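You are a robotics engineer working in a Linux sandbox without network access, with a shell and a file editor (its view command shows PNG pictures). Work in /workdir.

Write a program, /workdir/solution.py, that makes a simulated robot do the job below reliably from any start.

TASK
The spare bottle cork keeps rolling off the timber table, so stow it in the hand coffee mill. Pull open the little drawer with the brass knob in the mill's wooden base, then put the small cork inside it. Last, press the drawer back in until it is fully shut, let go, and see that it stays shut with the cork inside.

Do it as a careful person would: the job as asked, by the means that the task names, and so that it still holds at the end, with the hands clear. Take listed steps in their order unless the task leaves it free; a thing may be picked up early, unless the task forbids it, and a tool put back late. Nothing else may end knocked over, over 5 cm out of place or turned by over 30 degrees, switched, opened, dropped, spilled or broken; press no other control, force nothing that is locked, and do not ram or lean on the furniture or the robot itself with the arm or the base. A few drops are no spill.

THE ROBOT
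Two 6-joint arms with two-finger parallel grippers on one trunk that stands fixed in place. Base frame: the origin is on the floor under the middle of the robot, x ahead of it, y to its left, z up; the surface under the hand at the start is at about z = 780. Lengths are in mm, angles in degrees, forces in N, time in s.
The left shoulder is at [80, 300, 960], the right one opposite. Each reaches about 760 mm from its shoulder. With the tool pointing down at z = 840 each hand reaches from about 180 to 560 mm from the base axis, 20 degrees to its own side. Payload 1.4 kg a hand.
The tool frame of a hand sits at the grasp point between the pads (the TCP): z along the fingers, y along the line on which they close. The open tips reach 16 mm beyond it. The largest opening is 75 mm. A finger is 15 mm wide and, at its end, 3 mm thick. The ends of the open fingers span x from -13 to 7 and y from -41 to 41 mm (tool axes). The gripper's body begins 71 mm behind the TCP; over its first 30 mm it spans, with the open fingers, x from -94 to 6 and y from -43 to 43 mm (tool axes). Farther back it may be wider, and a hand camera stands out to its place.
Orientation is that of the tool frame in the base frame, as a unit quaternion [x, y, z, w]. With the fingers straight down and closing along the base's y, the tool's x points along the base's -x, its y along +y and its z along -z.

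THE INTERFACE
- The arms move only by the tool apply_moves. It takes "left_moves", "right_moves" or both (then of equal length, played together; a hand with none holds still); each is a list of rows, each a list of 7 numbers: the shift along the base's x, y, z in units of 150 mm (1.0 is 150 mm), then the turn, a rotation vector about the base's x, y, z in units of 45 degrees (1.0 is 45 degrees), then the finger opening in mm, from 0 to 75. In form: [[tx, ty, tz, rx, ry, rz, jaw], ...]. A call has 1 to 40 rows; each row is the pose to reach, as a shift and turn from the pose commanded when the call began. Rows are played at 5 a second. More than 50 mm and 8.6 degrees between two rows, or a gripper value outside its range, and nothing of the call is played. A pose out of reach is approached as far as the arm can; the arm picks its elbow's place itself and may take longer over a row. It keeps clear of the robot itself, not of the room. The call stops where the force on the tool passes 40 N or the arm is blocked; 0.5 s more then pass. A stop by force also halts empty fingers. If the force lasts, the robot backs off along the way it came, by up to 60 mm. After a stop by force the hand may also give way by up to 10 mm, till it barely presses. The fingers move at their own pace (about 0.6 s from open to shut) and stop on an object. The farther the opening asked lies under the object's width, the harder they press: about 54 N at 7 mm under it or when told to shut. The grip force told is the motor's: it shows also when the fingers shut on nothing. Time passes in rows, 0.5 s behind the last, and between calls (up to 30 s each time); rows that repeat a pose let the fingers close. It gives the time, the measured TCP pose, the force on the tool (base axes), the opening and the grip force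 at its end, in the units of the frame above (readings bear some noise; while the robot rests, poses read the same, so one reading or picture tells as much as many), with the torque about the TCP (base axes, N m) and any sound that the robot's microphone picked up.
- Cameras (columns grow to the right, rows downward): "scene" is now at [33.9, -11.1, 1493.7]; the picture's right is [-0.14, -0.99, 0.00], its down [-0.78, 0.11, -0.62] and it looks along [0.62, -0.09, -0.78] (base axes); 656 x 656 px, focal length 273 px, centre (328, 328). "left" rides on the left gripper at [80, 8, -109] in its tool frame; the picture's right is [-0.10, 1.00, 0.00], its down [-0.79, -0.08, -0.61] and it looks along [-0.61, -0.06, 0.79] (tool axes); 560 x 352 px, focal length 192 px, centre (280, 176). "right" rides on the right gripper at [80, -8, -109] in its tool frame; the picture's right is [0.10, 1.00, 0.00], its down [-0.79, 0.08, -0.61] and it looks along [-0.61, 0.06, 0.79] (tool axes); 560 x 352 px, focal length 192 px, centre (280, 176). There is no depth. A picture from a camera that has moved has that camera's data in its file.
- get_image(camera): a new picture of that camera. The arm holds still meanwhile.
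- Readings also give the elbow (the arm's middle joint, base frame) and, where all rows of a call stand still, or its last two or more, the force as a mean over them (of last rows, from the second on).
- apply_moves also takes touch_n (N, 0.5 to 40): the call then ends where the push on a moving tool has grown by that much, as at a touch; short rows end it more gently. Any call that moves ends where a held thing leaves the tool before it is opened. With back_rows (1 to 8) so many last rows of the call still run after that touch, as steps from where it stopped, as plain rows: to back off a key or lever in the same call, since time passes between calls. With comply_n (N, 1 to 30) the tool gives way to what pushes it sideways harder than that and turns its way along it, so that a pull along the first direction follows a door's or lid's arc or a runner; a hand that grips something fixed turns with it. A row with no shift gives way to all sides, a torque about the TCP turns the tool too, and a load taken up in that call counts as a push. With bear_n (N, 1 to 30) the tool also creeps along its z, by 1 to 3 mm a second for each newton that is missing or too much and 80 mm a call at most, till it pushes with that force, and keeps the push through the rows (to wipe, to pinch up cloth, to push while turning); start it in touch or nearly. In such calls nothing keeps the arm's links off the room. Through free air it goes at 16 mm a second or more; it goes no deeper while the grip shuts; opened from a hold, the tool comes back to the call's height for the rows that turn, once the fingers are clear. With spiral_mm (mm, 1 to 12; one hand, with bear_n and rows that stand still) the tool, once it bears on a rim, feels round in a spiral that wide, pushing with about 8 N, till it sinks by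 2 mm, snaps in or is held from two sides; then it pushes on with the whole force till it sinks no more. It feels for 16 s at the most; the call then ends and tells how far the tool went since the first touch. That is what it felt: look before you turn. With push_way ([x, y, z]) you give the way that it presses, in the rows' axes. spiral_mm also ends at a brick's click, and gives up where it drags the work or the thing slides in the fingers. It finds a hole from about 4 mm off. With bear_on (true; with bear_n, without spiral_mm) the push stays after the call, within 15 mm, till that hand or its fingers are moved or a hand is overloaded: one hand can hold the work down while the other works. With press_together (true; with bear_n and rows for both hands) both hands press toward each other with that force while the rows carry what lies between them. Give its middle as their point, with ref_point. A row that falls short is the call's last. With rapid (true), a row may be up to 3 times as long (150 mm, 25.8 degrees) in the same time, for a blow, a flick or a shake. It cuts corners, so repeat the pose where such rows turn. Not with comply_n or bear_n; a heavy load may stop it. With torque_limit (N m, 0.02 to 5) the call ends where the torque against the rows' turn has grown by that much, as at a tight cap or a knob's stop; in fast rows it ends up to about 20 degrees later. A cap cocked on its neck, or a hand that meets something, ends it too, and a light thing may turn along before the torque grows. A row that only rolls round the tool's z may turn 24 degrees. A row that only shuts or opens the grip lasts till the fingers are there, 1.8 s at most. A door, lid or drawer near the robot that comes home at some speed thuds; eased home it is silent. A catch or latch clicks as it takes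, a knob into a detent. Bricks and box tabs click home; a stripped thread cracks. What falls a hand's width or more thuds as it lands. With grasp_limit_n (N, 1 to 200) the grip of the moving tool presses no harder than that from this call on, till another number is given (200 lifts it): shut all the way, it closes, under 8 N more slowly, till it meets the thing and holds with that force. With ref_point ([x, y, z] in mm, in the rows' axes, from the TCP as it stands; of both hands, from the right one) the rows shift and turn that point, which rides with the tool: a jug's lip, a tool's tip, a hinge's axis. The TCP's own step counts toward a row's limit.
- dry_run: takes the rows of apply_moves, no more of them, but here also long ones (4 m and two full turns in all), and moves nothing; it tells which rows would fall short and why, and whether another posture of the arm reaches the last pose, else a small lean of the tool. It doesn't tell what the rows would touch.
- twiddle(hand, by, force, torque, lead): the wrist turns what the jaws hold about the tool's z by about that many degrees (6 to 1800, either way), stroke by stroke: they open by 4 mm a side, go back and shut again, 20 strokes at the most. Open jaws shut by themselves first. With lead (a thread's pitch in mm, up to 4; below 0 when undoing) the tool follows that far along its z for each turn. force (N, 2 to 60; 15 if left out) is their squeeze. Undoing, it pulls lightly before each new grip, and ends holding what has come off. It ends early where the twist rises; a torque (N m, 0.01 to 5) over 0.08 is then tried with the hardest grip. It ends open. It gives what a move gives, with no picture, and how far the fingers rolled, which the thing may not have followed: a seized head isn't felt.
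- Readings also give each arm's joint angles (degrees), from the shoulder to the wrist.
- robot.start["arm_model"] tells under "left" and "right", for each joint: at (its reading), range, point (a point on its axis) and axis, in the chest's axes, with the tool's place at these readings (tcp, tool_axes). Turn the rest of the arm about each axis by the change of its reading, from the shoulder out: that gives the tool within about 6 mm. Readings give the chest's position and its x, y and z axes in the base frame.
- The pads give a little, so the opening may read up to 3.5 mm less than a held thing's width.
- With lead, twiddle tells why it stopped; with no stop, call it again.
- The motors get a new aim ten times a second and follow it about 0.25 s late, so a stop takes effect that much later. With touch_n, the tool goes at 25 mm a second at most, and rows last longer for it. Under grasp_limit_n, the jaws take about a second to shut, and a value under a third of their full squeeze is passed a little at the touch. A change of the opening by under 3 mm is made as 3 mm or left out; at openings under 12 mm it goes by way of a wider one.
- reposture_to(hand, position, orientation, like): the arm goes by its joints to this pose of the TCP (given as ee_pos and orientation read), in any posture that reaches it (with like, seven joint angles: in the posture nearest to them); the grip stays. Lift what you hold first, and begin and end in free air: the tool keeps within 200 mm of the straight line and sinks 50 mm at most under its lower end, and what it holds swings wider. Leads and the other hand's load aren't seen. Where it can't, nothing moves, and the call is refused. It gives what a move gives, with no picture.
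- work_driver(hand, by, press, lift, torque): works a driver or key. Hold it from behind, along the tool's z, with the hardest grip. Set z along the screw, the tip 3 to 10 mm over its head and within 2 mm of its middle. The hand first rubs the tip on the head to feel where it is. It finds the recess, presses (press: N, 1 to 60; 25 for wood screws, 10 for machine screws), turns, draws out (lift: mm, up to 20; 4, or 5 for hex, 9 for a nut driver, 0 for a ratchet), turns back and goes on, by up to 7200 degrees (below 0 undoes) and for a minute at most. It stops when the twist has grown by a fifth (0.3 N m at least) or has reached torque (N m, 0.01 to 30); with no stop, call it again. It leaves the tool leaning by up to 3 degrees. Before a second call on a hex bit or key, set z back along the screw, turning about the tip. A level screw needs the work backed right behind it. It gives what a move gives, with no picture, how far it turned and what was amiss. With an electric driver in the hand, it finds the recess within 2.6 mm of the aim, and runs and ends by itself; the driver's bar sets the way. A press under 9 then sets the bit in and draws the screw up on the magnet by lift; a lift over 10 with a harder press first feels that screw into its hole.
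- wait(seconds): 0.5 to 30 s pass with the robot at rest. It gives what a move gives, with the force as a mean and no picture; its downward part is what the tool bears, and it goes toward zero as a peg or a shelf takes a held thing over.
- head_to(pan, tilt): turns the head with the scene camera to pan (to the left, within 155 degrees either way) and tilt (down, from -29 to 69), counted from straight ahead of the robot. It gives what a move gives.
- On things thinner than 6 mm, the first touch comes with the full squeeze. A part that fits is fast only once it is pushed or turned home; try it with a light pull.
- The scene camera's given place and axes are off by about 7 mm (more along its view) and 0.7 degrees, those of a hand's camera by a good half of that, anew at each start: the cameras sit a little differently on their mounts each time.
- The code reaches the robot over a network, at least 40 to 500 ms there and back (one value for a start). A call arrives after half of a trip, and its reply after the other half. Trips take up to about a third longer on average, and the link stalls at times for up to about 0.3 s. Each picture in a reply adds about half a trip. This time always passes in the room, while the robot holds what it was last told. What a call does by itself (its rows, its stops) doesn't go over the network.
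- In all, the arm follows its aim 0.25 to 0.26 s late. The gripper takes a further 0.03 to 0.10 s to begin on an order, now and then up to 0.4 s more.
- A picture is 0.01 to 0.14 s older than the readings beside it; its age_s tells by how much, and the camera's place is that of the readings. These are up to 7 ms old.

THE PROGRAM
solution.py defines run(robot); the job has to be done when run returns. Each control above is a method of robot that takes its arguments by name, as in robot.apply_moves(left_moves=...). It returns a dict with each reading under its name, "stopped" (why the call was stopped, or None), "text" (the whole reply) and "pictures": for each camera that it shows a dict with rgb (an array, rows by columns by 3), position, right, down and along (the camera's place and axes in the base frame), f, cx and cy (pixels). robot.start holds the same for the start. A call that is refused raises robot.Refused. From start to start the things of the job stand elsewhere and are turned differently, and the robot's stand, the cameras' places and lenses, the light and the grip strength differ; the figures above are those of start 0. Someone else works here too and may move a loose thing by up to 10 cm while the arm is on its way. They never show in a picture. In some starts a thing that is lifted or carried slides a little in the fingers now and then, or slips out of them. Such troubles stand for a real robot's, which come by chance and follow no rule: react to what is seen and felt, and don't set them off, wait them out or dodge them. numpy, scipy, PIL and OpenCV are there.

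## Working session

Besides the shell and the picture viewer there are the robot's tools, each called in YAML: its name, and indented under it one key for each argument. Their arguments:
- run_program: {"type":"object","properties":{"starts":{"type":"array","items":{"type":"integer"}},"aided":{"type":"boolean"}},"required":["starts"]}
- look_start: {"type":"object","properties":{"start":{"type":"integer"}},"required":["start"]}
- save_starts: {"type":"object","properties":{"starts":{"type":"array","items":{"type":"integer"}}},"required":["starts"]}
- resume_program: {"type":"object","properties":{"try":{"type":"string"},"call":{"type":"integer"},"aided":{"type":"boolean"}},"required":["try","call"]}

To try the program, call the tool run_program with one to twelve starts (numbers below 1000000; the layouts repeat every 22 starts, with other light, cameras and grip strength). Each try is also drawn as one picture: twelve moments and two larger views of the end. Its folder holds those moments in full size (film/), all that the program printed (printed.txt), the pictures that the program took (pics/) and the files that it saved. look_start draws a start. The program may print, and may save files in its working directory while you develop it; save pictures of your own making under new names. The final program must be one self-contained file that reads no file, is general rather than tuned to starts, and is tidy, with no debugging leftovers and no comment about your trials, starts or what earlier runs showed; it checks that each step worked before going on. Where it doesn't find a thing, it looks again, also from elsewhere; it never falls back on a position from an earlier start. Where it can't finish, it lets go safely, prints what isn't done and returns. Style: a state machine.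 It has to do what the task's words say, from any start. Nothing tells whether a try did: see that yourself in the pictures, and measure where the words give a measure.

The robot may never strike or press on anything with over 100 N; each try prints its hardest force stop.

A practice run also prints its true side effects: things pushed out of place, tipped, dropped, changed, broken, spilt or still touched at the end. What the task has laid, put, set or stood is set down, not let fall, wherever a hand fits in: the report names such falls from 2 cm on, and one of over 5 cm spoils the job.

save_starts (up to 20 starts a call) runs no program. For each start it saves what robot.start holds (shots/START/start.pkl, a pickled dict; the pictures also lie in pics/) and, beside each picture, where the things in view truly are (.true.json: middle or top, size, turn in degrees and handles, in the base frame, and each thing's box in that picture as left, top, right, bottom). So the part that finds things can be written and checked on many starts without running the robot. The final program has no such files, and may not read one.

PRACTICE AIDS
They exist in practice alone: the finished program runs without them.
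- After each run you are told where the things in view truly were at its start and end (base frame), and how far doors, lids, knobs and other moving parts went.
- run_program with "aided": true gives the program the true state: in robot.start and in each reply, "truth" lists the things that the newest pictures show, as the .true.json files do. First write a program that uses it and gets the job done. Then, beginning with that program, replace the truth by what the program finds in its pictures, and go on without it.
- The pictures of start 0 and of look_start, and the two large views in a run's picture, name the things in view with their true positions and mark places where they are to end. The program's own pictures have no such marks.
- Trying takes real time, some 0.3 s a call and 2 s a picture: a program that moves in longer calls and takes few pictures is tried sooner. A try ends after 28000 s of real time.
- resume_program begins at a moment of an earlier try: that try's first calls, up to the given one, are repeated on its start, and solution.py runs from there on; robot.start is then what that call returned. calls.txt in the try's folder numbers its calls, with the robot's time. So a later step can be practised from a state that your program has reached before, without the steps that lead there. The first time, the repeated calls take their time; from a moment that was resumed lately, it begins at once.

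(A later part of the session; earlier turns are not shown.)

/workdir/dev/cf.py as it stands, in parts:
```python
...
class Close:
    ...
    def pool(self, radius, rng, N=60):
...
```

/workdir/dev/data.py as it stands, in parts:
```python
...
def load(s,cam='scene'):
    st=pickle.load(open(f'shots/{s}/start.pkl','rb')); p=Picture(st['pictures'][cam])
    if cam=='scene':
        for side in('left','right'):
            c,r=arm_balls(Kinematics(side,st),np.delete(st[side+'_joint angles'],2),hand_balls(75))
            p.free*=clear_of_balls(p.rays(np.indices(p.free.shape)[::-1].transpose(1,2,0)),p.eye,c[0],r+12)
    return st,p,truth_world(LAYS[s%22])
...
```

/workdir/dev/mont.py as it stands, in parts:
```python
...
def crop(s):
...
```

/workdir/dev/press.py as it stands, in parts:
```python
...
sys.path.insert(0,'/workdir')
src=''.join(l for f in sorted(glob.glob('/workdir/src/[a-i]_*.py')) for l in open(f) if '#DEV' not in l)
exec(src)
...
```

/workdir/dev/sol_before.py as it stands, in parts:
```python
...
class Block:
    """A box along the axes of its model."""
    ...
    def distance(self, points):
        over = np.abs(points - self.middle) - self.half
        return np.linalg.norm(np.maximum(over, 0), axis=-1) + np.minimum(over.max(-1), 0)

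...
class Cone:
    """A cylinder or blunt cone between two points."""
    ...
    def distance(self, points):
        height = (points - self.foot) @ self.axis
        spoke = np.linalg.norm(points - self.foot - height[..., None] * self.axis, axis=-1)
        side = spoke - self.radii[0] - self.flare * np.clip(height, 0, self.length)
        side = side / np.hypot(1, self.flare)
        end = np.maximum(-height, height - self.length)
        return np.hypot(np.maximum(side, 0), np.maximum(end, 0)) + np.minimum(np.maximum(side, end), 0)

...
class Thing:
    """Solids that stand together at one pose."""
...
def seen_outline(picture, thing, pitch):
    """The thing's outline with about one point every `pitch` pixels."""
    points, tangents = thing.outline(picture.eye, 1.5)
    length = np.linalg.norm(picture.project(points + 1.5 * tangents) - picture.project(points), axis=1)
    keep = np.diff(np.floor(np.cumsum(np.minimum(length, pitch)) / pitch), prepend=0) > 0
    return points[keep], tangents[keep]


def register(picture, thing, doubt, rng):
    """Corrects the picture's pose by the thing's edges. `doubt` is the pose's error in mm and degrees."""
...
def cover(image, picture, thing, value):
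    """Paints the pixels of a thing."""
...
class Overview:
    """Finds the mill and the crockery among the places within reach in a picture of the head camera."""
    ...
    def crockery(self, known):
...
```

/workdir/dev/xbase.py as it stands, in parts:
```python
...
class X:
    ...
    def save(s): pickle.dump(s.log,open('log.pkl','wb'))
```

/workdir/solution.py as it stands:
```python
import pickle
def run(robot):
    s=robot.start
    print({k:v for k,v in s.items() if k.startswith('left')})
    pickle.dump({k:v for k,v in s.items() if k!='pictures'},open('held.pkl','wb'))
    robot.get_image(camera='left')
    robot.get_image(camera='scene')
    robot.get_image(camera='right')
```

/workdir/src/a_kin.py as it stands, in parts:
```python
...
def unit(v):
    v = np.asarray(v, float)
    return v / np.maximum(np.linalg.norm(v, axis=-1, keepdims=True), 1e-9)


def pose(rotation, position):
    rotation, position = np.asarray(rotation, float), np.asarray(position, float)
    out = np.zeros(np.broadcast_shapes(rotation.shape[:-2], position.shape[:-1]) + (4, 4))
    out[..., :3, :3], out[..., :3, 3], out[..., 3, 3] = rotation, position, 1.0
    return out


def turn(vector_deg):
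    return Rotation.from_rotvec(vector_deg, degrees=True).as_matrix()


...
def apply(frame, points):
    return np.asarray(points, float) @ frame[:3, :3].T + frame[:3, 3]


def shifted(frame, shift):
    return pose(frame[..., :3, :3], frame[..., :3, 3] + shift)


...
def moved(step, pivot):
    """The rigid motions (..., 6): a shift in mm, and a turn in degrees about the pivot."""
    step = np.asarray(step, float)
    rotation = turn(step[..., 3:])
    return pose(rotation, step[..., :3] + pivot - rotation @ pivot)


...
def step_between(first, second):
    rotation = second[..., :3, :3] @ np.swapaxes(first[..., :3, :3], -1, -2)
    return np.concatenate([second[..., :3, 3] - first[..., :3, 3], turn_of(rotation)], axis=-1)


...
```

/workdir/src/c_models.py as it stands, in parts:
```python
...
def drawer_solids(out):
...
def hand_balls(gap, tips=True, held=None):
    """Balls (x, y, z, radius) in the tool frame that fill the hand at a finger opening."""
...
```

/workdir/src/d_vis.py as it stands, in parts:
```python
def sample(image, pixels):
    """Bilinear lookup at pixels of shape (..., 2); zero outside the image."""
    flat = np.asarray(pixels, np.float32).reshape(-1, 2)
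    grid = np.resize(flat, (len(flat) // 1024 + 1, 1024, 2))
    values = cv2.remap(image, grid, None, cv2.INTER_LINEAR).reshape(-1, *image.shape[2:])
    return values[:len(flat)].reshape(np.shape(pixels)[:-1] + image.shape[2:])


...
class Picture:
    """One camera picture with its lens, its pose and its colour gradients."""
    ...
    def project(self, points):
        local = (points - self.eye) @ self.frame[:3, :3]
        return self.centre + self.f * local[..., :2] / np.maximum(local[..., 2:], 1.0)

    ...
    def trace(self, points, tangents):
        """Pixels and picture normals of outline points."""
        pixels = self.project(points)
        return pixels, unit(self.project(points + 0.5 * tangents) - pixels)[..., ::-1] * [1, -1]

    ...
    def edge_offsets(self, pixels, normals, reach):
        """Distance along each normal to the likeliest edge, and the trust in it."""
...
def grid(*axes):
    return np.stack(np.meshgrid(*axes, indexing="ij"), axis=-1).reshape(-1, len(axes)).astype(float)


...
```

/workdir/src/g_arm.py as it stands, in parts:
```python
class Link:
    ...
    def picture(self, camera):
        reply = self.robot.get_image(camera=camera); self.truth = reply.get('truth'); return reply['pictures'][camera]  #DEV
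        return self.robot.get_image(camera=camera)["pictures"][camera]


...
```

```bash
cd /workdir && cp final_v1.py solution.py && ls runs/026_start336284 runs/026_start336284/pics runs/026_start336284/film && python - <<'E'
from PIL import Image
import glob
d='runs/026_start336284/'
s=Image.open(sorted(glob.glob(d+'pics/*scene.png'))[-1]); r=Image.open(sorted(glob.glob(d+'pics/*right.png'))[-1]); l=Image.open(sorted(glob.glob(d+'pics/*left.png'))[-1])
W=Image.new('RGB',(1360,800))
W.paste(s.crop((230,230,430,430)).resize((800,800),Image.LANCZOS),(0,0)); W.paste(r,(800,0)); W.paste(l,(800,360)); W.save('dev/m2.png')
E
```

```text
runs/026_start336284:
calls.txt
film
film.png
held.pkl
pics
printed.txt
solution.py

runs/026_start336284/film:
00_0s.png
01_8s.png
02_8s.png
03_16s.png
04_26s.png
05_26s.png
06_32s.png
07_32s.png
08_38s.png
09_41s.png
10_41s.png
11_42s.png

runs/026_start336284/pics:
023_left.json
023_left.png
024_scene.json
024_scene.png
025_right.json
025_right.png
```

View /workdir/dev/m2.png

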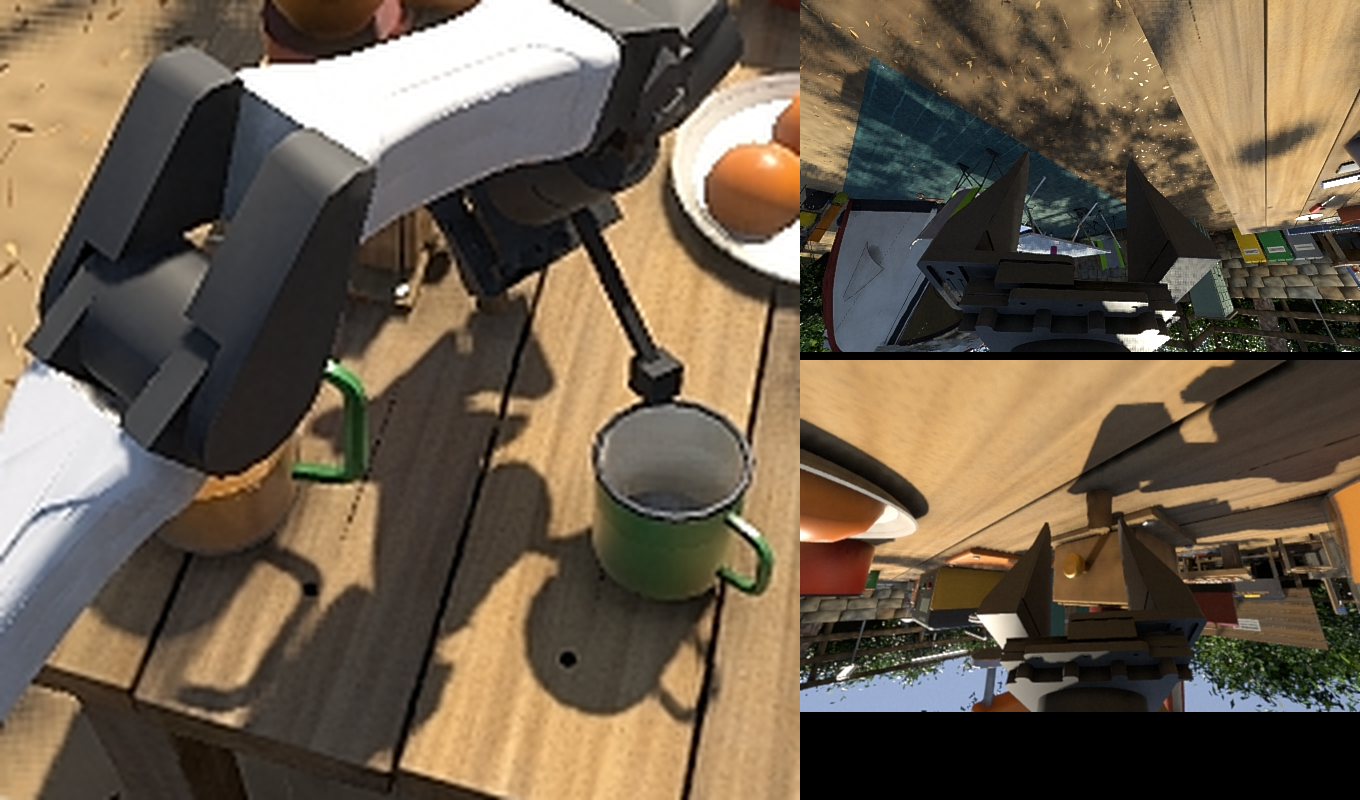

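```bash
cd /workdir && cat > dev/relerr.py <<'E'
import json,glob,re,os,numpy as np
truth={}
for d in sorted(glob.glob('/workdir/shots/*')):
    try: s=int(d.split('/')[-1])
    except: continue
    for f in glob.glob(d+'/**/*.true.json',recursive=True):
        j=json.load(open(f))
        for t in (j if isinstance(j,list) else j.get('things',[])):
            truth.setdefault(s%22,[]).append(t)
if __name__=='__main__':
    for t in truth[14][:12]: print(t)
E
python dev/relerr.py; cat shots/25/pics/000_scene.json; ls shots/25 shots/25/pics; cat runs/025_start336284/pics/010_scene.json
```

```text
{'name': 'coffee mill drawer', 'centre': [630.0, 220.0, 818.0], 'handles': [[630.0, 159.0, 828.0]], 'moves': 'slides', 'axis': [0.0, -1.0, 0.0], 'now': 0.0, 'shut_open': [0.0, 85.0], 'box': [314, 341, 330, 382]}
{'name': 'cork', 'centre': [569.0, 127.0, 795.0], 'size': [22.0, 21.0, 30.0], 'yaw': -50.0, 'tilt': 0, 'foot_top_z': [780.0, 810.0], 'box': [330, 380, 336, 391]}
{'name': 'coffee mill drawer', 'top': [630.0, 242.0, 798.0], 'size': [84.0, 90.0], 'yaw': 0.0}
{'name': 'juice jug', 'centre': [390.0, 228.0, 865.0], 'size': [149.0, 99.0, 170.0], 'yaw': 90.0, 'tilt': 0, 'foot_top_z': [780.0, 950.0], 'box': [246, 379, 308, 448]}
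{'name': 'enamel mug', 'centre': [526.0, -169.0, 820.0], 'size': [114.0, 78.0, 80.0], 'yaw': -104.0, 'tilt': 0, 'foot_top_z': [780.0, 860.0], 'box': [410, 387, 454, 428]}
{'name': 'enamel mug', 'centre': [411.0, -26.0, 820.0], 'size': [114.0, 78.0, 80.0], 'yaw': -126.0, 'tilt': 0, 'foot_top_z': [780.0, 860.0], 'box': [357, 411, 396, 456]}
{'name': 'coffee mill grind screw', 'centre': [630.0, 197.0, 896.0], 'handles': [[630.0, 189.0, 896.0]], 'moves': 'turns', 'axis': [0.0, 1.0, 0.0], 'pivot': [630.0, 207.0, 896.0], 'now': -0.0, 'shut_open': [0.0, 120.0], 'box': [311, 341, 321, 351]}
{'name': 'coffee mill crank', 'centre': [709.0, 250.0, 957.0], 'handles': [[723.0, 250.0, 980.0]], 'moves': 'turns', 'axis': [-1.0, 0.0, 0.0], 'pivot': [673.0, 250.0, 910.0], 'now': -0.0, 'shut_open': [0.0, 360.0], 'box': [302, 298, 312, 307]}
{'name': 'orange half', 'centre': [708.0, -101.0, 804.0], 'size': [72.0, 72.0, 38.0], 'yaw': 0.0, 'tilt': 0, 'foot_top_z': [785.0, 823.0], 'box': [396, 355, 418, 375]}
{'name': 'enamel plate', 'centre': [730.0, -63.0, 789.0], 'size': [200.0, 200.0, 19.0], 'yaw': 0.0, 'tilt': 0, 'foot_top_z': [780.0, 799.0], 'box': [367, 338, 426, 381]}
{'name': 'orange half', 'centre': [708.0, -25.0, 804.0], 'size': [72.0, 72.0, 38.0], 'yaw': 0.0, 'tilt': 0, 'foot_top_z': [785.0, 823.0], 'box': [374, 352, 395, 371]}
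{'name': 'coffee mill drawer', 'centre': [630.0, 220.0, 818.0], 'handles': [[630.0, 159.0, 828.0]], 'moves': 'slides', 'axis': [0.0, -1.0, 0.0], 'now': 0.0, 'shut_open': [0.0, 85.0], 'box': [493, 239, 560, 311]}
{"position": [39.2, 7.5, 1500.7], "right": [0.0879, -0.9961, 0.0], "down": [-0.7246, -0.064, -0.6862], "along": [0.6835, 0.0603, -0.7274], "f": 311.5, "cx": 328.0, "cy": 328.0, "age_s": 0.019}shots/25:
pics
start.pkl

shots/25/pics:
000_left.json
000_left.png
000_left.true.json
000_right.json
000_right.png
000_right.true.json
000_scene.json
000_scene.png
000_scene.true.json
{"position": [27.7, 21.9, 1489.0], "right": [0.2856, -0.9584, 0.0], "down": [-0.7842, -0.2337, -0.5748], "along": [0.5509, 0.1642, -0.8183], "f": 333.8, "cx": 328.0, "cy": 328.0, "age_s": 0.026}
```

View /workdir/runs/024_start336284/pics/010_scene.png

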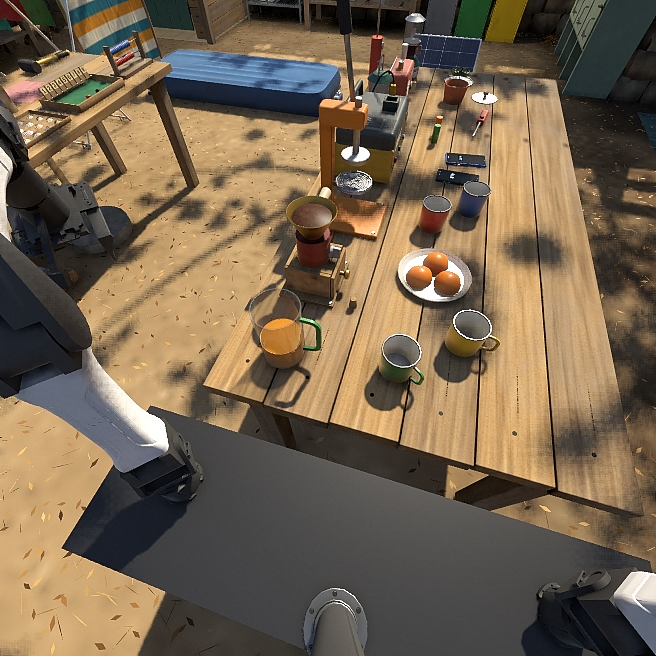

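```bash
cd /workdir && cat > dev/survey_eval.py <<'E'
import sys,glob,json,os,re,pickle,numpy as np
from PIL import Image
from multiprocessing import Pool
sys.path.insert(0,'/workdir/dev')
from relerr import truth
exec(''.join(l for f in sorted(glob.glob('/workdir/src/[a-i]_*.py')) for l in open(f) if '#DEV' not in l))
cv2.setNumThreads(1)
def load(p):
    d=json.load(open(p[:-4]+'.json')); d['rgb']=np.array(Image.open(p).convert('RGB')); return d
def true_things(k):
    out={}; mill=None
    for t in truth[k]:
        if t['name']=='coffee mill drawer' and 'axis' in t:
            a=np.array(t['axis']); c=np.array(t['handles'][0])-91*a; c[2]=780
            mill=pose(np.stack([a,np.cross(UP,a),UP],1),c)
        if t['name'] in('juice jug','enamel mug','enamel plate','cork'):
            off={'juice jug':25,'enamel mug':-18}.get(t['name'],0); y=np.radians(t['yaw'])
            out[(t['name'],*t['centre'])]=np.array([*t['centre'][:2],780])+off*np.array([np.cos(y),np.sin(y),0])
    return mill,out
def pictures():
    best={}
    for d in sorted(glob.glob('/workdir/runs/0[12]*_start*')):
        if int(d.split('/')[-1][:3])<13: continue
        ps=[p for p in sorted(glob.glob(d+'/pics/*_scene.png')) if '000_' not in p]
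        hand=[int(p.split('/')[-1][:3]) for p in glob.glob(d+'/pics/*t.png') if '000_' not in p]
        if not hand: continue
        ps=[p for p in ps if int(p.split('/')[-1][:3])<min(hand)]
        if ps: best[int(d.split('start')[-1])]=ps[-1]
    return best
def survey(picture):
    places = grid(np.arange(-800, 930, 8), np.arange(-1160, 1160, 8), [TABLE_Z])
    ahead = unit(picture.frame[:3,2]*[1,1,0])
    reach=np.min([np.linalg.norm(places[:,:2]-[60,y],axis=1) for y in(300,-300)],0)
    places = places[(reach < 860) & (Thing(STAND).distance(places) > 0) & (places @ ahead > 0)]
    cover(picture.free, picture, Thing(STAND), 0)
    o=Overview(picture,places); m=o.mill()
    if m is None: return None
    return m,o.crockery([Thing(MILL+drawer_solids(0),m),Thing(CONTROLS,m)])
def errors(s,res):
    if res is None: return None
    tm,tt=true_things(s%22); m,things=res
    fix=tm@np.linalg.inv(m); out=[]
    for t in things:
        for name,c in tt.items():
            p=apply(fix,t.frame[:3,3])
            if name[0]!='cork' and np.linalg.norm(p-c)<45: out.append((name[0],(p-c)[:2],(t.frame[:3,3]-c)[:2]))
    return step_between(tm,m)[[0,1,5]],out
def report(rs):
    rs={s:r for s,r in rs.items() if r}
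    M=np.array([r[0] for r in rs.values()]); print(len(M),'mill mean',M.mean(0).round(2),'sd',M.std(0).round(2),'max',np.abs(M).max(0).round(1))
    for n in('juice jug','enamel mug','enamel plate'):
        for i,lab in((1,'rel'),(2,'abs')):
            E=np.array([e[i] for r in rs.values() for e in r[1] if e[0]==n]); N=np.linalg.norm(E,axis=1)
            print(n,lab,len(E),'mean',E.mean(0).round(1),'sd',E.std(0).round(1),'q',np.quantile(N,[.5,.9,.97,1]).round(1))
def one(a):
    s,p=a; return errors(s,survey(Picture(load(p))))
if __name__=='__main__':
    P=pictures()
    with Pool(os.cpu_count()) as pool: rs=dict(zip(P,pool.map(one,P.items())))
    report(rs); print(rs[336284])
E
nproc; time OMP_NUM_THREADS=1 OPENBLAS_NUM_THREADS=1 python dev/survey_eval.py
```

```text
2
85 mill mean [ 1.99 -1.39 -0.39] sd [9.94 8.48 0.73] max [27.1 20.8  2.3]
juice jug rel 92 mean [ 0.7 -3.6] sd [4.9 3.7] q [ 6.  10.4 13.6 18.1]
juice jug abs 92 mean [ 2.9 -3. ] sd [7.8 8.2] q [10.  18.5 21.6 24.9]
enamel mug rel 158 mean [ 2.1 -3.4] sd [6.3 7.1] q [ 8.1 15.1 20.4 27. ]
enamel mug abs 158 mean [ 1.6 -3.6] sd [8.2 6.7] q [ 9.1 15.8 22.3 31.1]
enamel plate rel 79 mean [-1.7  0.2] sd [3.9 4.9] q [ 4.9  9.8 11.5 20.5]
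enamel plate abs 79 mean [-2.1 -1.6] sd [11.   6.8] q [11.  20.3 27.3 29. ]
(array([27.11366481,  1.05386036,  0.61686714]), [('enamel plate', array([ -3.0715479 , -11.19910907]), array([27.52687698, -9.08291249])), ('juice jug', array([-9.85001306, -2.42407439]), array([17.27193174, -4.06017126])), ('enamel mug', array([ -7.13654309, -19.01944443]), array([ 24.51106113, -19.0908411 ])), ('enamel mug', array([-12.34170815, -11.61487172]), array([ 17.72447741, -12.92193936]))])
real	1m34.593s
user	3m0.999s
sys	0m2.711s
```

```bash
cd /workdir && cat > dev/stand.py <<'E'
from survey_eval import *
P=pictures()
def plan(p,z):
    pic=Picture(load(p)); g=grid(np.arange(260,-200,-1),np.arange(520,-520,-1),[z]).reshape(460,1040,3)
    px=pic.project(g); return sample(pic.rgb.astype(np.float32),px), sample(np.ones((656,656),np.float32),px)
S=W=0
for s,p in P.items():
    a,w=plan(p,893); S=S+a; W=W+w
m=(S/np.maximum(W,1e-3)[...,None])
rows=[m]+[plan(P[s],893)[0] for s in (336284,)]
rows2=[plan(P[s],893)[0] for s in (869780,141219)]
Image.fromarray(np.hstack([np.vstack(rows),np.vstack(rows2)]).clip(0,255).astype(np.uint8)).save('/workdir/dev/m2.png')
E
cd dev && python stand.py
```

```text
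(no output)
```

View /workdir/dev/m2.png

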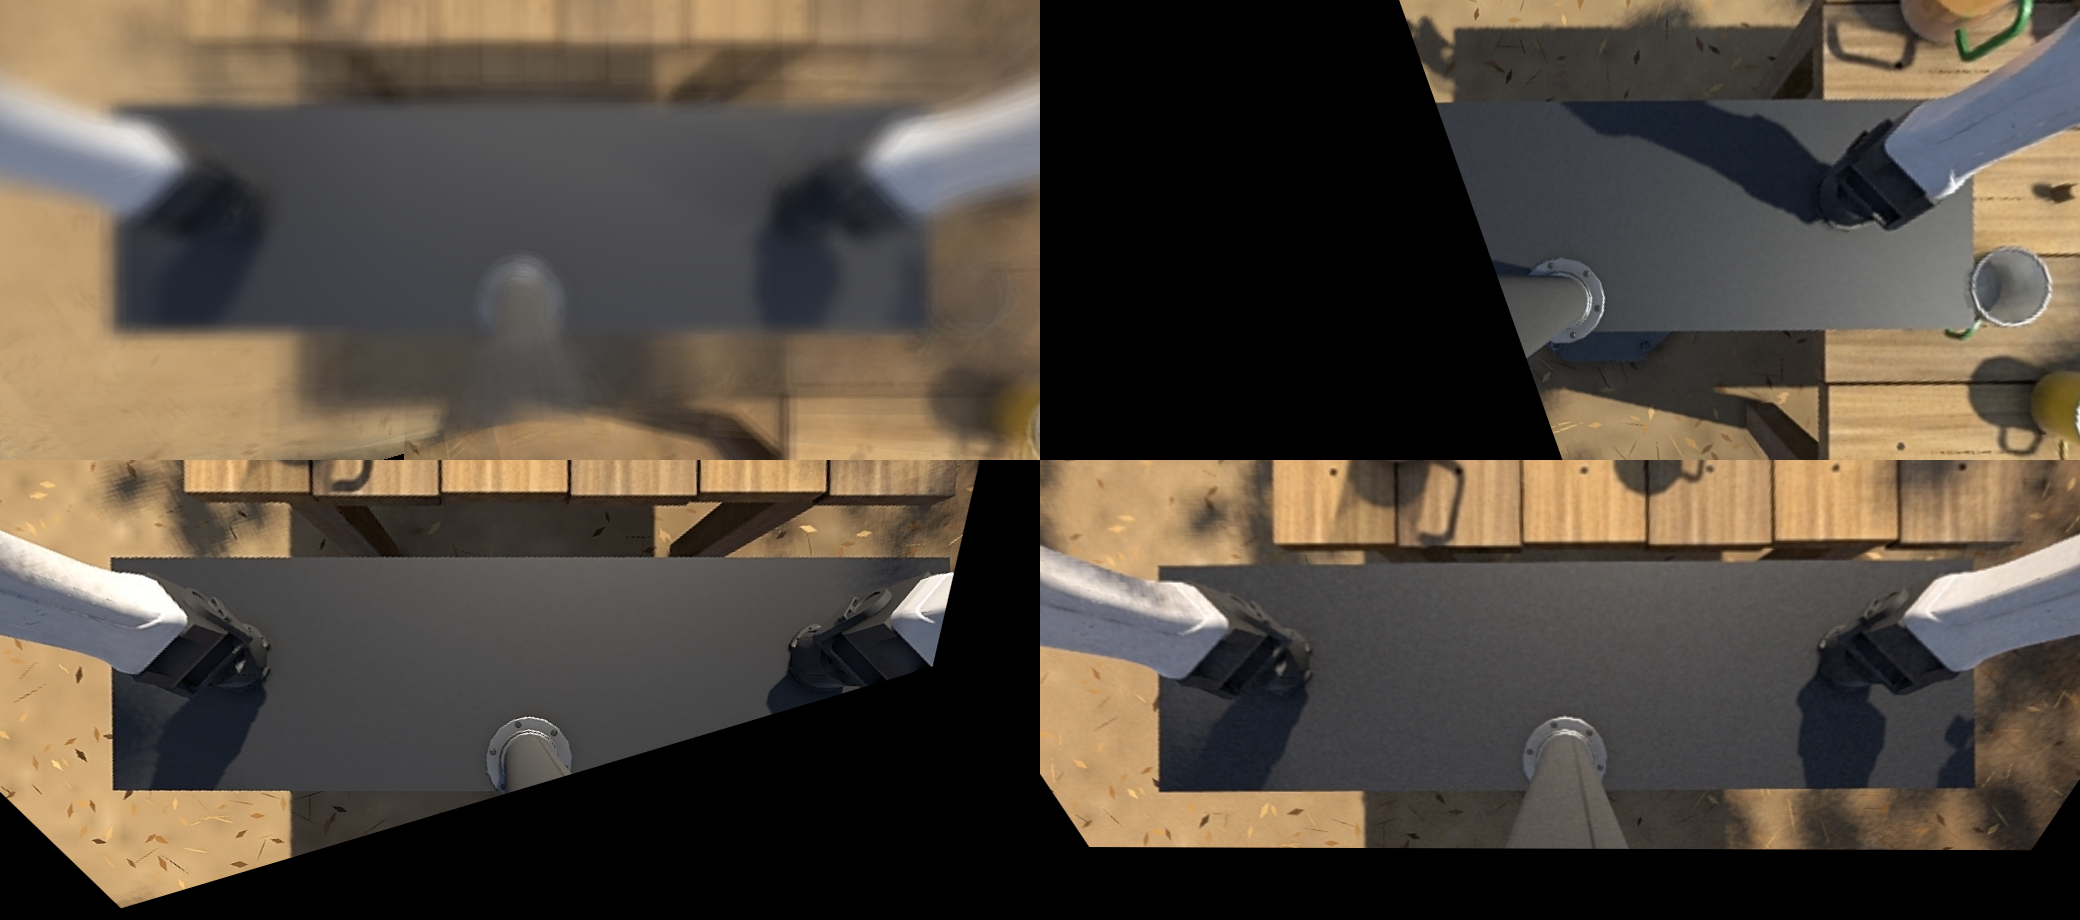

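```bash
cd /workdir && cat > dev/stand2.py <<'E'
from survey_eval import *
P=pictures()
def deck(g): return Thing([Block([g[0],-g[2],-10],[g[1],g[2],0]),Cone([g[3],0,0],[g[3],0,g[6]],g[4])],pose(np.eye(3),g[5]*UP))
G=[-70,155,405,-38,42,893,4]
def one(a):
    s,p=a; pic=Picture(load(p)); f0=pic.frame.copy()
    sc=register(pic,deck(G),(9,0.7),np.random.default_rng(0))
    f1=pic.frame.copy()
    # edge observations for a joint fit of the geometry
    tm,tt=true_things(s%22); obs=[]
    pts,tan=seen_outline(pic,deck(G),3.0); px,n=pic.trace(pts,tan); off,tr=pic.edge_offsets(px,n,2.5); obs.append((pts,tan,px+n*off[:,None],n,tr))
    res=survey(pic)
    if res is not None:
        pts,tan=seen_outline(pic,Thing(MILL+drawer_solids(0),res[0]),1.5); px,n=pic.trace(pts,tan); off,tr=pic.edge_offsets(px,n,1.5)
        F=tm@np.linalg.inv(res[0]); obs.append((apply(F,pts),tan,px+n*off[:,None],n,tr))
    return errors(s,res),sc,f0,f1,obs,pic.f
if __name__=='__main__':
    with Pool(2) as pool: R=dict(zip(P,pool.map(one,P.items())))
    pickle.dump(R,open('stand2.pkl','wb'))
    report({s:r[0] for s,r in R.items()}); print(np.sort([r[1] for r in R.values()]).round(2))
    D=np.array([step_between(np.eye(4),np.linalg.inv(r[2])@r[3]) for r in R.values()]); print(D.mean(0),D.std(0))
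E
cd dev && time OMP_NUM_THREADS=1 OPENBLAS_NUM_THREADS=1 python stand2.py
```

```text
85 mill mean [-11.16  -5.33   0.4 ] sd [4.97 4.3  1.04] max [20.5 11.8  2.7]
juice jug rel 92 mean [ 8.1 -0. ] sd [3.2 4.4] q [ 9.  12.5 14.5 20.4]
juice jug abs 92 mean [-3.7 -7.6] sd [2.8 3.7] q [ 6.7 14.5 15.4 16.4]
enamel mug rel 158 mean [2.5 9.2] sd [7.2 5.8] q [11.8 18.9 23.5 29. ]
enamel mug abs 158 mean [-6.7  1.7] sd [3.4 3.5] q [ 6.5 13.1 15.8 17.7]
enamel plate rel 76 mean [-9.9  9.8] sd [8.3 3.7] q [15.1 24.  26.8 35.6]
enamel plate abs 76 mean [-19.2   4.2] sd [6.  3.5] q [19.6 28.  31.1 37.9]
[0.64 0.64 0.64 0.64 0.65 0.66 0.66 0.66 0.66 0.67 0.67 0.67 0.68 0.68
 0.68 0.68 0.69 0.69 0.69 0.69 0.69 0.69 0.69 0.69 0.69 0.69 0.69 0.7
 0.7  0.7  0.7  0.7  0.7  0.7  0.7  0.7  0.7  0.7  0.71 0.71 0.71 0.71
 0.71 0.71 0.71 0.71 0.71 0.71 0.71 0.71 0.71 0.71 0.71 0.71 0.71 0.71
 0.72 0.72 0.72 0.72 0.72 0.72 0.72 0.72 0.72 0.72 0.72 0.72 0.72 0.72
 0.72 0.73 0.73 0.73 0.73 0.73 0.73 0.73 0.73 0.73 0.73 0.73 0.73 0.74
 0.78 0.78 0.78 0.8 ]
[ 0.45938348 -2.95550526 12.06941469 -0.78106777 -0.12962364  0.02550002] [7.01438689 7.70464509 8.0474752  0.71221467 0.51327981 0.41074175]
real	1m47.429s
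user	3m27.434s
sys	0m2.828s
```

```bash
cd /workdir && cat > dev/stand3.py <<'E'
from survey_eval import *
from stand2 import G
R=pickle.load(open('stand2.pkl','rb'))
G=np.array(G,float)
def warp(pts,g):
    p=pts.copy(); fl=np.hypot(p[:,0]-G[3],p[:,1])<G[4]+1; fl&=np.abs(p[:,0]-G[0])>1e-6
    q=p.copy(); q[:,0]=g[0]+(p[:,0]-G[0])/(G[1]-G[0])*(g[1]-g[0]); q[:,1]=p[:,1]*g[2]/G[2]; q[:,2]=p[:,2]+g[5]-G[5]
    q[fl,0]=g[3]+(p[fl,0]-G[3])*g[4]/G[4]; q[fl,1]=p[fl,1]*g[4]/G[4]
    return q
prior=np.array([5,5,11,.45,.45,.45,1.0])
def res(r,x,g):
    _,sc,f0,f1,obs,f=r; fr=f0@moved(x[:6],np.zeros(3)); out=[x/prior]
    for i,(pts,tan,px,n,tr) in enumerate(obs):
        p=warp(pts,g) if i==0 else pts
        l=(p-fr[:3,3])@fr[:3,:3]; u=327.5+f*(1+x[6]/100)*l[:,:2]/l[:,2:]
        e=((u-px)*n).sum(1)/0.5*np.sqrt(tr); out.append(e/np.sqrt(1+(e/1.5)**2)*0.7)
    return np.concatenate(out)
X={s:np.r_[step_between(np.eye(4),np.linalg.inv(r[2])@r[3]),0] for s,r in R.items()}
g=G.copy()
for it in range(12):
    H=np.eye(6)*1e-4; b=np.zeros(6)
    for s,r in R.items():
        X[s]=least_squares(lambda x:res(r,x,g),X[s],x_scale=prior,max_nfev=15).x
        e=res(r,X[s],g)
        A=np.stack([(res(r,X[s]+d,g)-e)/1e-3 for d in 1e-3*np.eye(7)],1); B=np.stack([(res(r,X[s],g+d)-e)/1e-3 for d in 1e-3*np.eye(7)[:6]],1)
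        B=B-A@np.linalg.lstsq(A,B,rcond=None)[0]; H+=B.T@B; b+=B.T@e
    g[:6]-=np.linalg.solve(H,b); x=np.array(list(X.values()))
    print(g.round(1),x.mean(0).round(2),x.std(0).round(2))
print(np.sqrt(np.diag(np.linalg.inv(H))).round(2))
E
cd dev && time python stand3.py
```

```text
[-76.7 159.3 422.6 -44.9  43.  872.    4. ] [-1.360e+00  5.140e+00  1.105e+01  2.500e-01  1.000e-02 -4.000e-02
 -1.370e+00] [5.28 5.74 8.75 0.47 0.41 0.4  0.88]
[-77.7 161.  426.9 -44.8  43.6 865.9   4. ] [-0.28  1.46  0.5   0.03 -0.08 -0.04  0.02] [4.29 4.03 8.65 0.39 0.37 0.39 0.33]
[-78.  161.6 428.6 -45.   43.8 863.4   4. ] [-0.57  0.67  0.3  -0.01 -0.06 -0.06  0.1 ] [4.42 4.03 8.74 0.39 0.39 0.4  0.21]
[-78.2 161.9 429.4 -45.   43.9 862.3   4. ] [-0.61  0.49  0.36 -0.02 -0.06 -0.06  0.12] [4.43 4.04 8.79 0.39 0.39 0.4  0.2 ]
[-78.2 162.  429.6 -45.   43.9 861.9   4. ] [-0.63  0.44  0.42 -0.02 -0.06 -0.06  0.12] [4.43 4.04 8.81 0.39 0.39 0.4  0.2 ]
[-78.2 162.1 429.7 -45.1  43.9 861.7   4. ] [-0.63  0.43  0.46 -0.02 -0.06 -0.06  0.12] [4.44 4.05 8.82 0.39 0.39 0.4  0.2 ]
[-78.2 162.1 429.8 -45.1  43.9 861.6   4. ] [-0.64  0.43  0.47 -0.02 -0.06 -0.06  0.12] [4.44 4.05 8.82 0.39 0.39 0.4  0.2 ]
[-78.2 162.1 429.8 -45.1  43.9 861.6   4. ] [-0.64  0.43  0.48 -0.02 -0.06 -0.06  0.12] [4.44 4.05 8.82 0.39 0.39 0.4  0.2 ]
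[-78.2 162.1 429.8 -45.1  43.9 861.6   4. ] [-0.64  0.43  0.48 -0.02 -0.06 -0.06  0.12] [4.43 4.05 8.82 0.39 0.39 0.4  0.2 ]
[-78.2 162.1 429.8 -45.1  43.9 861.6   4. ] [-0.64  0.43  0.48 -0.02 -0.06 -0.06  0.12] [4.43 4.05 8.82 0.39 0.39 0.4  0.2 ]
[-78.2 162.1 429.8 -45.1  43.9 861.6   4. ] [-0.64  0.43  0.48 -0.02 -0.06 -0.06  0.12] [4.43 4.05 8.82 0.39 0.39 0.4  0.2 ]
[-78.2 162.1 429.8 -45.1  43.9 861.6   4. ] [-0.64  0.43  0.48 -0.02 -0.06 -0.06  0.12] [4.43 4.05 8.82 0.39 0.39 0.4  0.2 ]
[0.28 0.5  1.38 0.19 0.14 2.11]
real	0m10.712s
user	0m13.647s
sys	0m0.036s
```

```bash
cd /workdir/dev && sed -i 's/^G=.*/G=[-78.2,162.2,430,-45,44,861.3,4]/; s/(9,0.7)/(7,0.45)/' stand2.py && time OMP_NUM_THREADS=1 OPENBLAS_NUM_THREADS=1 python stand2.py && python stand3.py | tail -2
```

```text
85 mill mean [ 0.47  0.23 -0.37] sd [1.33 0.79 0.51] max [4.1 3.  1.6]
juice jug rel 92 mean [ 2.  -4.3] sd [2.4 2.6] q [ 5.1  7.8 11.8 16.9]
juice jug abs 92 mean [ 2.4 -2.4] sd [2.5 1.8] q [ 3.9  5.7  8.3 13.6]
enamel mug rel 158 mean [ 3.  -2.3] sd [4.7 2.6] q [ 4.9 10.8 12.5 16.4]
enamel mug abs 158 mean [ 1. -1.] sd [2.7 2.2] q [3.6 5.3 6.6 7.2]
enamel plate rel 79 mean [-1.7  1.2] sd [3.2 1.4] q [3.6 6.1 7.2 8.6]
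enamel plate abs 79 mean [-3.5  1. ] sd [1.7 0.8] q [3.5 6.2 6.6 8.1]
[0.69 0.69 0.7  0.7  0.7  0.7  0.71 0.71 0.71 0.71 0.71 0.71 0.71 0.72
 0.72 0.72 0.72 0.72 0.72 0.72 0.72 0.72 0.72 0.72 0.72 0.72 0.72 0.72
 0.72 0.72 0.73 0.73 0.73 0.73 0.73 0.73 0.73 0.73 0.73 0.73 0.73 0.73
 0.73 0.73 0.74 0.74 0.74 0.74 0.74 0.74 0.74 0.74 0.74 0.74 0.74 0.74
 0.74 0.74 0.74 0.74 0.74 0.74 0.74 0.75 0.75 0.75 0.75 0.75 0.75 0.75
 0.75 0.76 0.76 0.76 0.76 0.76 0.76 0.76 0.76 0.76 0.76 0.77 0.77 0.77
 0.8  0.81 0.82 0.82]
[-0.44886174  0.60724808  0.9948771   0.00521484 -0.06664894 -0.04786747] [4.2382911  4.17213931 8.64382248 0.32700768 0.37516572 0.3892718 ]
[-77.2 159.8 424.1 -44.5  43.4 870.3   4. ] [-0.46  0.46  0.39 -0.04 -0.06 -0.05  0.03] [4.4  4.03 8.8  0.39 0.39 0.39 0.23]
[0.27 0.49 1.34 0.18 0.14 2.04]
real	1m46.473s
user	3m25.200s
sys	0m3.048s
```

```bash
cd /workdir && cat dev/devhead.py; python - <<'E'
import pickle
L=pickle.load(open('runs/022_start300026/log.pkl','rb'))
for e in L:
    if e['kind']!='move': print({k:(type(v).__name__) for k,v in e.items()},e['kind'])
print(L[0].keys())
E
```

```text
import pickle, time
np.set_printoptions(precision=1,suppress=True,linewidth=190)
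LOG=[]
def lean(r): return {k:v for k,v in r.items() if k not in('pictures','arm_model')}
def note(kind,p,sc,score,cork=None,**kw):
    LOG.append(dict(kind=kind,rgb=p.rgb,f=p.f,frame=p.frame.copy(),mill=sc.mill,out=sc.out,score=score,free=p.free>0,cork=cork,
        clutter=[({id(JUG):'JUG',id(MUG):'MUG',id(PLATE):'PLATE'}[id(t.solids)],t.frame) for t in sc.clutter],**kw))
import builtins,os
def trace(*a):
    builtins.print(*a,file=open('trace.txt','a'))
    if len(a)==1 and ': ' in str(a[0]): builtins.print(*a)
if not os.path.exists('dev'): print=trace
{'kind': 'str', 'rgb': 'ndarray', 'f': 'float', 'frame': 'ndarray', 'mill': 'ndarray', 'out': 'float', 'score': 'int', 'free': 'ndarray', 'cork': 'ndarray', 'clutter': 'list'} scene
{'kind': 'str', 'rgb': 'ndarray', 'f': 'float', 'frame': 'ndarray', 'mill': 'ndarray', 'out': 'float', 'score': 'float64', 'free': 'ndarray', 'cork': 'NoneType', 'clutter': 'list'} mill
{'kind': 'str', 'rgb': 'ndarray', 'f': 'float', 'frame': 'ndarray', 'mill': 'ndarray', 'out': 'float', 'score': 'float64', 'free': 'ndarray', 'cork': 'NoneType', 'clutter': 'list'} fix
{'kind': 'str', 'rgb': 'ndarray', 'f': 'float', 'frame': 'ndarray', 'mill': 'ndarray', 'out': 'float', 'score': 'float64', 'free': 'ndarray', 'cork': 'ndarray', 'clutter': 'list', 'near': 'ndarray', 'radius': 'int', 'truth': 'NoneType'} cork
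{'kind': 'str', 'rgb': 'ndarray', 'f': 'float', 'frame': 'ndarray', 'mill': 'ndarray', 'out': 'float', 'score': 'float64', 'free': 'ndarray', 'cork': 'ndarray', 'clutter': 'list', 'near': 'ndarray', 'radius': 'int', 'truth': 'NoneType'} cork
{'kind': 'str', 'rgb': 'ndarray', 'f': 'float', 'frame': 'ndarray', 'mill': 'ndarray', 'out': 'float', 'score': 'float64', 'free': 'ndarray', 'cork': 'ndarray', 'clutter': 'list', 'near': 'ndarray', 'radius': 'int', 'truth': 'NoneType'} cork
{'kind': 'str', 'rgb': 'ndarray', 'f': 'float', 'frame': 'ndarray', 'mill': 'ndarray', 'out': 'float', 'score': 'float64', 'free': 'ndarray', 'cork': 'ndarray', 'clutter': 'list', 'near': 'ndarray', 'radius': 'int', 'truth': 'NoneType'} cork
{'kind': 'str', 'rgb': 'ndarray', 'f': 'float', 'frame': 'ndarray', 'mill': 'ndarray', 'out': 'float', 'score': 'float64', 'free': 'ndarray', 'cork': 'NoneType', 'clutter': 'list'} mill
{'kind': 'str', 'rgb': 'ndarray', 'f': 'float', 'frame': 'ndarray', 'mill': 'ndarray', 'out': 'float64', 'score': 'float64', 'free': 'ndarray', 'cork': 'NoneType', 'clutter': 'list'} fix
{'kind': 'str', 'rgb': 'ndarray', 'f': 'float', 'frame': 'ndarray', 'mill': 'ndarray', 'out': 'float64', 'score': 'float64', 'free': 'ndarray', 'cork': 'NoneType', 'clutter': 'list'} fix
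{'kind': 'str', 'rgb': 'ndarray', 'f': 'float', 'frame': 'ndarray', 'mill': 'ndarray', 'out': 'float64', 'score': 'float64', 'free': 'ndarray', 'cork': 'NoneType', 'clutter': 'list'} mill
{'kind': 'str', 'rgb': 'ndarray', 'f': 'float', 'frame': 'ndarray', 'mill': 'ndarray', 'out': 'float64', 'score': 'float64', 'free': 'ndarray', 'cork': 'NoneType', 'clutter': 'list'} fix
{'kind': 'str', 'rgb': 'ndarray', 'f': 'float', 'frame': 'ndarray', 'mill': 'ndarray', 'out': 'float64', 'score': 'float64', 'free': 'ndarray', 'cork': 'ndarray', 'clutter': 'list', 'near': 'ndarray', 'radius': 'int', 'truth': 'NoneType'} cork
{'kind': 'str', 'rgb': 'ndarray', 'f': 'float', 'frame': 'ndarray', 'mill': 'ndarray', 'out': 'float64', 'score': 'float64', 'free': 'ndarray', 'cork': 'ndarray', 'clutter': 'list', 'near': 'ndarray', 'radius': 'int', 'truth': 'NoneType'} cork
{'kind': 'str', 'rgb': 'ndarray', 'f': 'float', 'frame': 'ndarray', 'mill': 'ndarray', 'out': 'float64', 'score': 'float64', 'free': 'ndarray', 'cork': 'ndarray', 'clutter': 'list', 'near': 'ndarray', 'radius': 'int', 'truth': 'NoneType'} cork
{'kind': 'str', 'rgb': 'ndarray', 'f': 'float', 'frame': 'ndarray', 'mill': 'ndarray', 'out': 'float64', 'score': 'float64', 'free': 'ndarray', 'cork': 'NoneType', 'clutter': 'list'} fix
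{'kind': 'str', 'rgb': 'ndarray', 'f': 'float', 'frame': 'ndarray', 'mill': 'ndarray', 'out': 'float64', 'score': 'float64', 'free': 'ndarray', 'cork': 'NoneType', 'clutter': 'list'} mill
{'kind': 'str', 'rgb': 'ndarray', 'f': 'float', 'frame': 'ndarray', 'mill': 'ndarray', 'out': 'float64', 'score': 'float64', 'free': 'ndarray', 'cork': 'NoneType', 'clutter': 'list'} fix
{'kind': 'str', 'rgb': 'ndarray', 'f': 'float', 'frame': 'ndarray', 'mill': 'ndarray', 'out': 'float64', 'score': 'float64', 'free': 'ndarray', 'cork': 'NoneType', 'clutter': 'list'} fix
{'kind': 'str', 'rgb': 'ndarray', 'f': 'float', 'frame': 'ndarray', 'mill': 'ndarray', 'out': 'float64', 'score': 'float64', 'free': 'ndarray', 'cork': 'NoneType', 'clutter': 'list'} mill
{'kind': 'str', 'rgb': 'ndarray', 'f': 'float', 'frame': 'ndarray', 'mill': 'ndarray', 'out': 'float64', 'score': 'float64', 'free': 'ndarray', 'cork': 'NoneType', 'clutter': 'list'} fix
{'kind': 'str', 'rgb': 'ndarray', 'f': 'float', 'frame': 'ndarray', 'mill': 'ndarray', 'out': 'float64', 'score': 'float64', 'free': 'ndarray', 'cork': 'NoneType', 'clutter': 'list'} mill
{'kind': 'str', 'rgb': 'ndarray', 'f': 'float', 'frame': 'ndarray', 'mill': 'ndarray', 'out': 'float', 'score': 'float64', 'free': 'ndarray', 'cork': 'NoneType', 'clutter': 'list'} fix
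dict_keys(['kind', 'step', 'stride', 'side', 'aim', 'joints', 'tool', 'read'])
```

```bash
cd /workdir/dev && sed -i "s/^D=pickle.load(open('room.pkl','rb'))/D=[x for x in pickle.load(open('room.pkl','rb')) if R[x[0]][0]]; print([(s,pictures()[s]) for s in R if not R[s][0]])/" room_eval.py && time OMP_NUM_THREADS=1 OPENBLAS_NUM_THREADS=1 python room_eval.py
```

```text
[(32, '/workdir/runs/014_start32/pics/025_scene.png'), (10, '/workdir/runs/016_start10/pics/026_scene.png'), (869780, '/workdir/runs/023_start869780/pics/019_scene.png')]
[12.0, 12.0, 1.5] True 6.0 None first [5.5 4.7 7.  2.2 2.8 2.1] fix 573 [ 3.1  6.5 10.1 22.8] cork 250 [ 7.6 14.3 17.5 22.3] [ 0.9 -0.4 -2.5] [6.1 5.1 3.5]
[12.0, 12.0, 1.5] False 6.0 None first [ 9.6 10.2  7.   2.2  2.8  2.2] fix 573 [ 3.1  6.4 10.7 23.4] cork 250 [ 7.6 14.7 19.7 25.3] [ 1.7 -1.4 -2.6] [6.4 5.1 3.4]
[4.0, 4.0, 0.6] True 6.0 None first [5.5 4.7 7.  2.2 2.8 2.1] fix 573 [ 3.1  6.6 11.2 20.5] cork 250 [ 7.6 14.2 18.1 22.6] [ 1.5 -1.  -2.1] [6.2 5.1 3.9]
[0.01, 0.01, 0.01] True 6.0 None first [5.5 4.7 7.  2.2 2.8 2.1] fix 573 [ 3.4  7.9 12.7 20.2] cork 250 [ 8.1 15.1 19.4 23.5] [ 1.9 -1.7 -1.8] [6.7 5.3 4.3]
[0.01, 0.01, 0.01] True 4.0 None first [5.5 4.7 7.  2.2 2.8 2.1] fix 573 [ 3.4  8.  12.6 19.9] cork 250 [ 8.3 15.2 19.3 23.3] [ 2.  -1.7 -1.8] [6.8 5.3 4.2]
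[0.01, 0.01, 0.01] True 6.0 [4.0, 0.8] first [5.5 4.7 7.  2.2 2.8 2.1] fix 573 [ 3.4  8.  12.7 20. ] cork 250 [ 8.3 15.2 19.4 23.4] [ 1.9 -1.7 -1.9] [6.8 5.3 4.1]
real	0m45.534s
user	1m29.424s
sys	0m0.066s
```

```bash
cd /workdir && cat > dev/true_room.py <<'E'
from survey_eval import *
st=pickle.load(open('/workdir/shots/25/start.pkl','rb'))
def true_scene(k):
    tm,tt=true_things(k); things={}
    yaw={(t['name'],*t['centre']):t['yaw'] for t in truth[k] if 'yaw' in t and 'centre' in t}
    for n,c in tt.items():
        if n[0]=='juice jug': things['jug']=Thing(JUG,pose(turn((yaw[n]+180)*UP),c))
        if n[0]=='enamel mug': things['mug%d'%len(things)]=Thing(MUG,pose(turn(yaw[n]*UP),c))
        if n[0]=='enamel plate': things['plate']=Thing(PLATE,pose(np.eye(3),c))
    things['mill']=Thing(MILL+CONTROLS,tm)
    cork=[c for n,c in tt.items() if n[0]=='cork']
    return tm,things,(cork[0] if cork else np.array([72,-578,780.]))+15*UP
if __name__=='__main__':
  rows=[]
  for d in sorted(glob.glob('/workdir/runs/'+sys.argv[1]+'*_start*')):
    s=int(d.split('start')[-1])
    if int(d.split('/')[-1][:3])<17 or not os.path.exists(d+'/log.pkl'): continue
    tm,things,cork=true_scene(s%22); L=pickle.load(open(d+'/log.pkl','rb'))
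    ip=[i for i,e in enumerate(L) if e['kind']=='move' and 12<e['read'][e['side']+'_finger_gap']<22]
    if not ip: continue
    ic=[i for i,e in enumerate(L[:ip[0]]) if e['kind']=='cork']
    if len(ic)<3: continue
    sh=cork-L[ic[-1]]['cork'][:3,3]
    if np.linalg.norm(sh)>50: continue
    h=hand_balls(55); best={}
    for e in L[ic[-3]:ip[0]]:
        if e['kind']!='move': continue
        p=apply(shifted(e['tool'],sh),h[:,:3])
        for n,t in things.items(): best[n[:3]]=min(best.get(n[:3],99),round((t.distance(p)-h[:,3]).min()))
    far=[e['cork'] for e in L if e['kind']=='scene'][0]
    rows.append((min(v for k,v in best.items() if k!='mil'),s%22,d.split('/')[-1],best,sh.round().tolist(),(far[:2,3]-cork[:2]).round().tolist()))
  for r in sorted(rows,key=lambda r:r[0])[:int(sys.argv[2])]: print(*r)
  print(len(rows),sorted((r[3]['mil'],r[1]) for r in rows)[:10])
E
cd dev && python true_room.py 0 24
```

```text
-5 14 025_start336284 {'jug': 99, 'mug': -5, 'pla': 56, 'mil': 18} [-28.0, -5.0, 3.0] [8.0, -8.0]
1 14 019_start2500 {'jug': 68, 'mug': 1, 'pla': 58, 'mil': 16} [-15.0, -17.0, 2.0] [13.0, 11.0]
1 14 019_start777010 {'jug': 99, 'mug': 1, 'pla': 57, 'mil': 19} [-13.0, -19.0, 2.0] [12.0, 7.0]
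4 15 019_start999013 {'mug': 4, 'jug': 99, 'pla': 6, 'mil': 99} [21.0, 6.0, 4.0] [-14.0, -1.0]
6 15 020_start999013 {'mug': 6, 'jug': 99, 'pla': 7, 'mil': 99} [17.0, 8.0, 6.0] [-14.0, 2.0]
8 13 018_start57 {'mug': 8, 'jug': 23, 'pla': 99, 'mil': 99} [17.0, -8.0, 0.0] [-23.0, 13.0]
9 6 020_start50 {'mug': 20, 'jug': 99, 'pla': 9, 'mil': 99} [2.0, -5.0, 3.0] [1.0, 5.0]
10 1 017_start45 {'mug': 10, 'jug': 74, 'pla': 89, 'mil': 38} [-23.0, -22.0, -6.0] [-3.0, 13.0]
10 14 018_start58 {'jug': 55, 'mug': 10, 'pla': 59, 'mil': 14} [-8.0, -0.0, 1.0] [3.0, 1.0]
11 6 017_start50 {'mug': 24, 'jug': 99, 'pla': 11, 'mil': 99} [0.0, -4.0, 5.0] [1.0, 5.0]
11 15 018_start59 {'mug': 11, 'jug': 99, 'pla': 12, 'mil': 99} [-3.0, 1.0, 7.0] [-1.0, 2.0]
11 6 025_start181990 {'mug': 26, 'jug': 99, 'pla': 11, 'mil': 99} [-3.0, 14.0, 0.0] [20.0, 184.0]
12 3 017_start47 {'jug': 59, 'mug': 29, 'pla': 12, 'mil': 99} [-4.0, 10.0, -1.0] [-1.0, -4.0]
13 15 021_start856673 {'mug': 14, 'jug': 99, 'pla': 13, 'mil': 99} [-8.0, 14.0, 10.0] [4.0, -11.0]
14 4 017_start48 {'jug': 14, 'mug': 30, 'pla': 99, 'mil': 99} [17.0, -4.0, -0.0] [-12.0, -0.0]
14 3 019_start500085 {'jug': 56, 'mug': 28, 'pla': 14, 'mil': 99} [-7.0, 4.0, -2.0] [1.0, 9.0]
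14 6 021_start345296 {'mug': 30, 'jug': 99, 'pla': 14, 'mil': 99} [-6.0, 19.0, 5.0] [3.0, -7.0]
15 1 021_start190235 {'mug': 15, 'jug': 68, 'pla': 90, 'mil': 37} [-8.0, -14.0, -3.0] [-14.0, -3.0]
15 4 021_start904358 {'jug': 15, 'mug': 26, 'pla': 99, 'mil': 99} [16.0, 19.0, 2.0] [-7.0, -8.0]
16 3 021_start96671 {'jug': 53, 'mug': 33, 'pla': 16, 'mil': 99} [6.0, 17.0, -3.0] [-6.0, -5.0]
17 1 017_start67 {'mug': 17, 'jug': 67, 'pla': 88, 'mil': 35} [-11.0, -8.0, -6.0] [-13.0, -1.0]
19 1 020_start67 {'mug': 19, 'jug': 69, 'pla': 89, 'mil': 34} [-9.0, -7.0, -5.0] [-13.0, -1.0]
21 0 017_start44 {'mug': 53, 'jug': 21, 'pla': 58, 'mil': 48} [-11.0, -3.0, 6.0] [10.0, 9.0]
21 11 018_start55 {'mug': 21, 'jug': 99, 'pla': 49, 'mil': 64} [3.0, 1.0, -0.0] [6.0, 5.0]
51 [(8, 14), (14, 14), (16, 14), (18, 14), (19, 14), (24, 7), (30, 5), (34, 1), (35, 1), (36, 10)]
```

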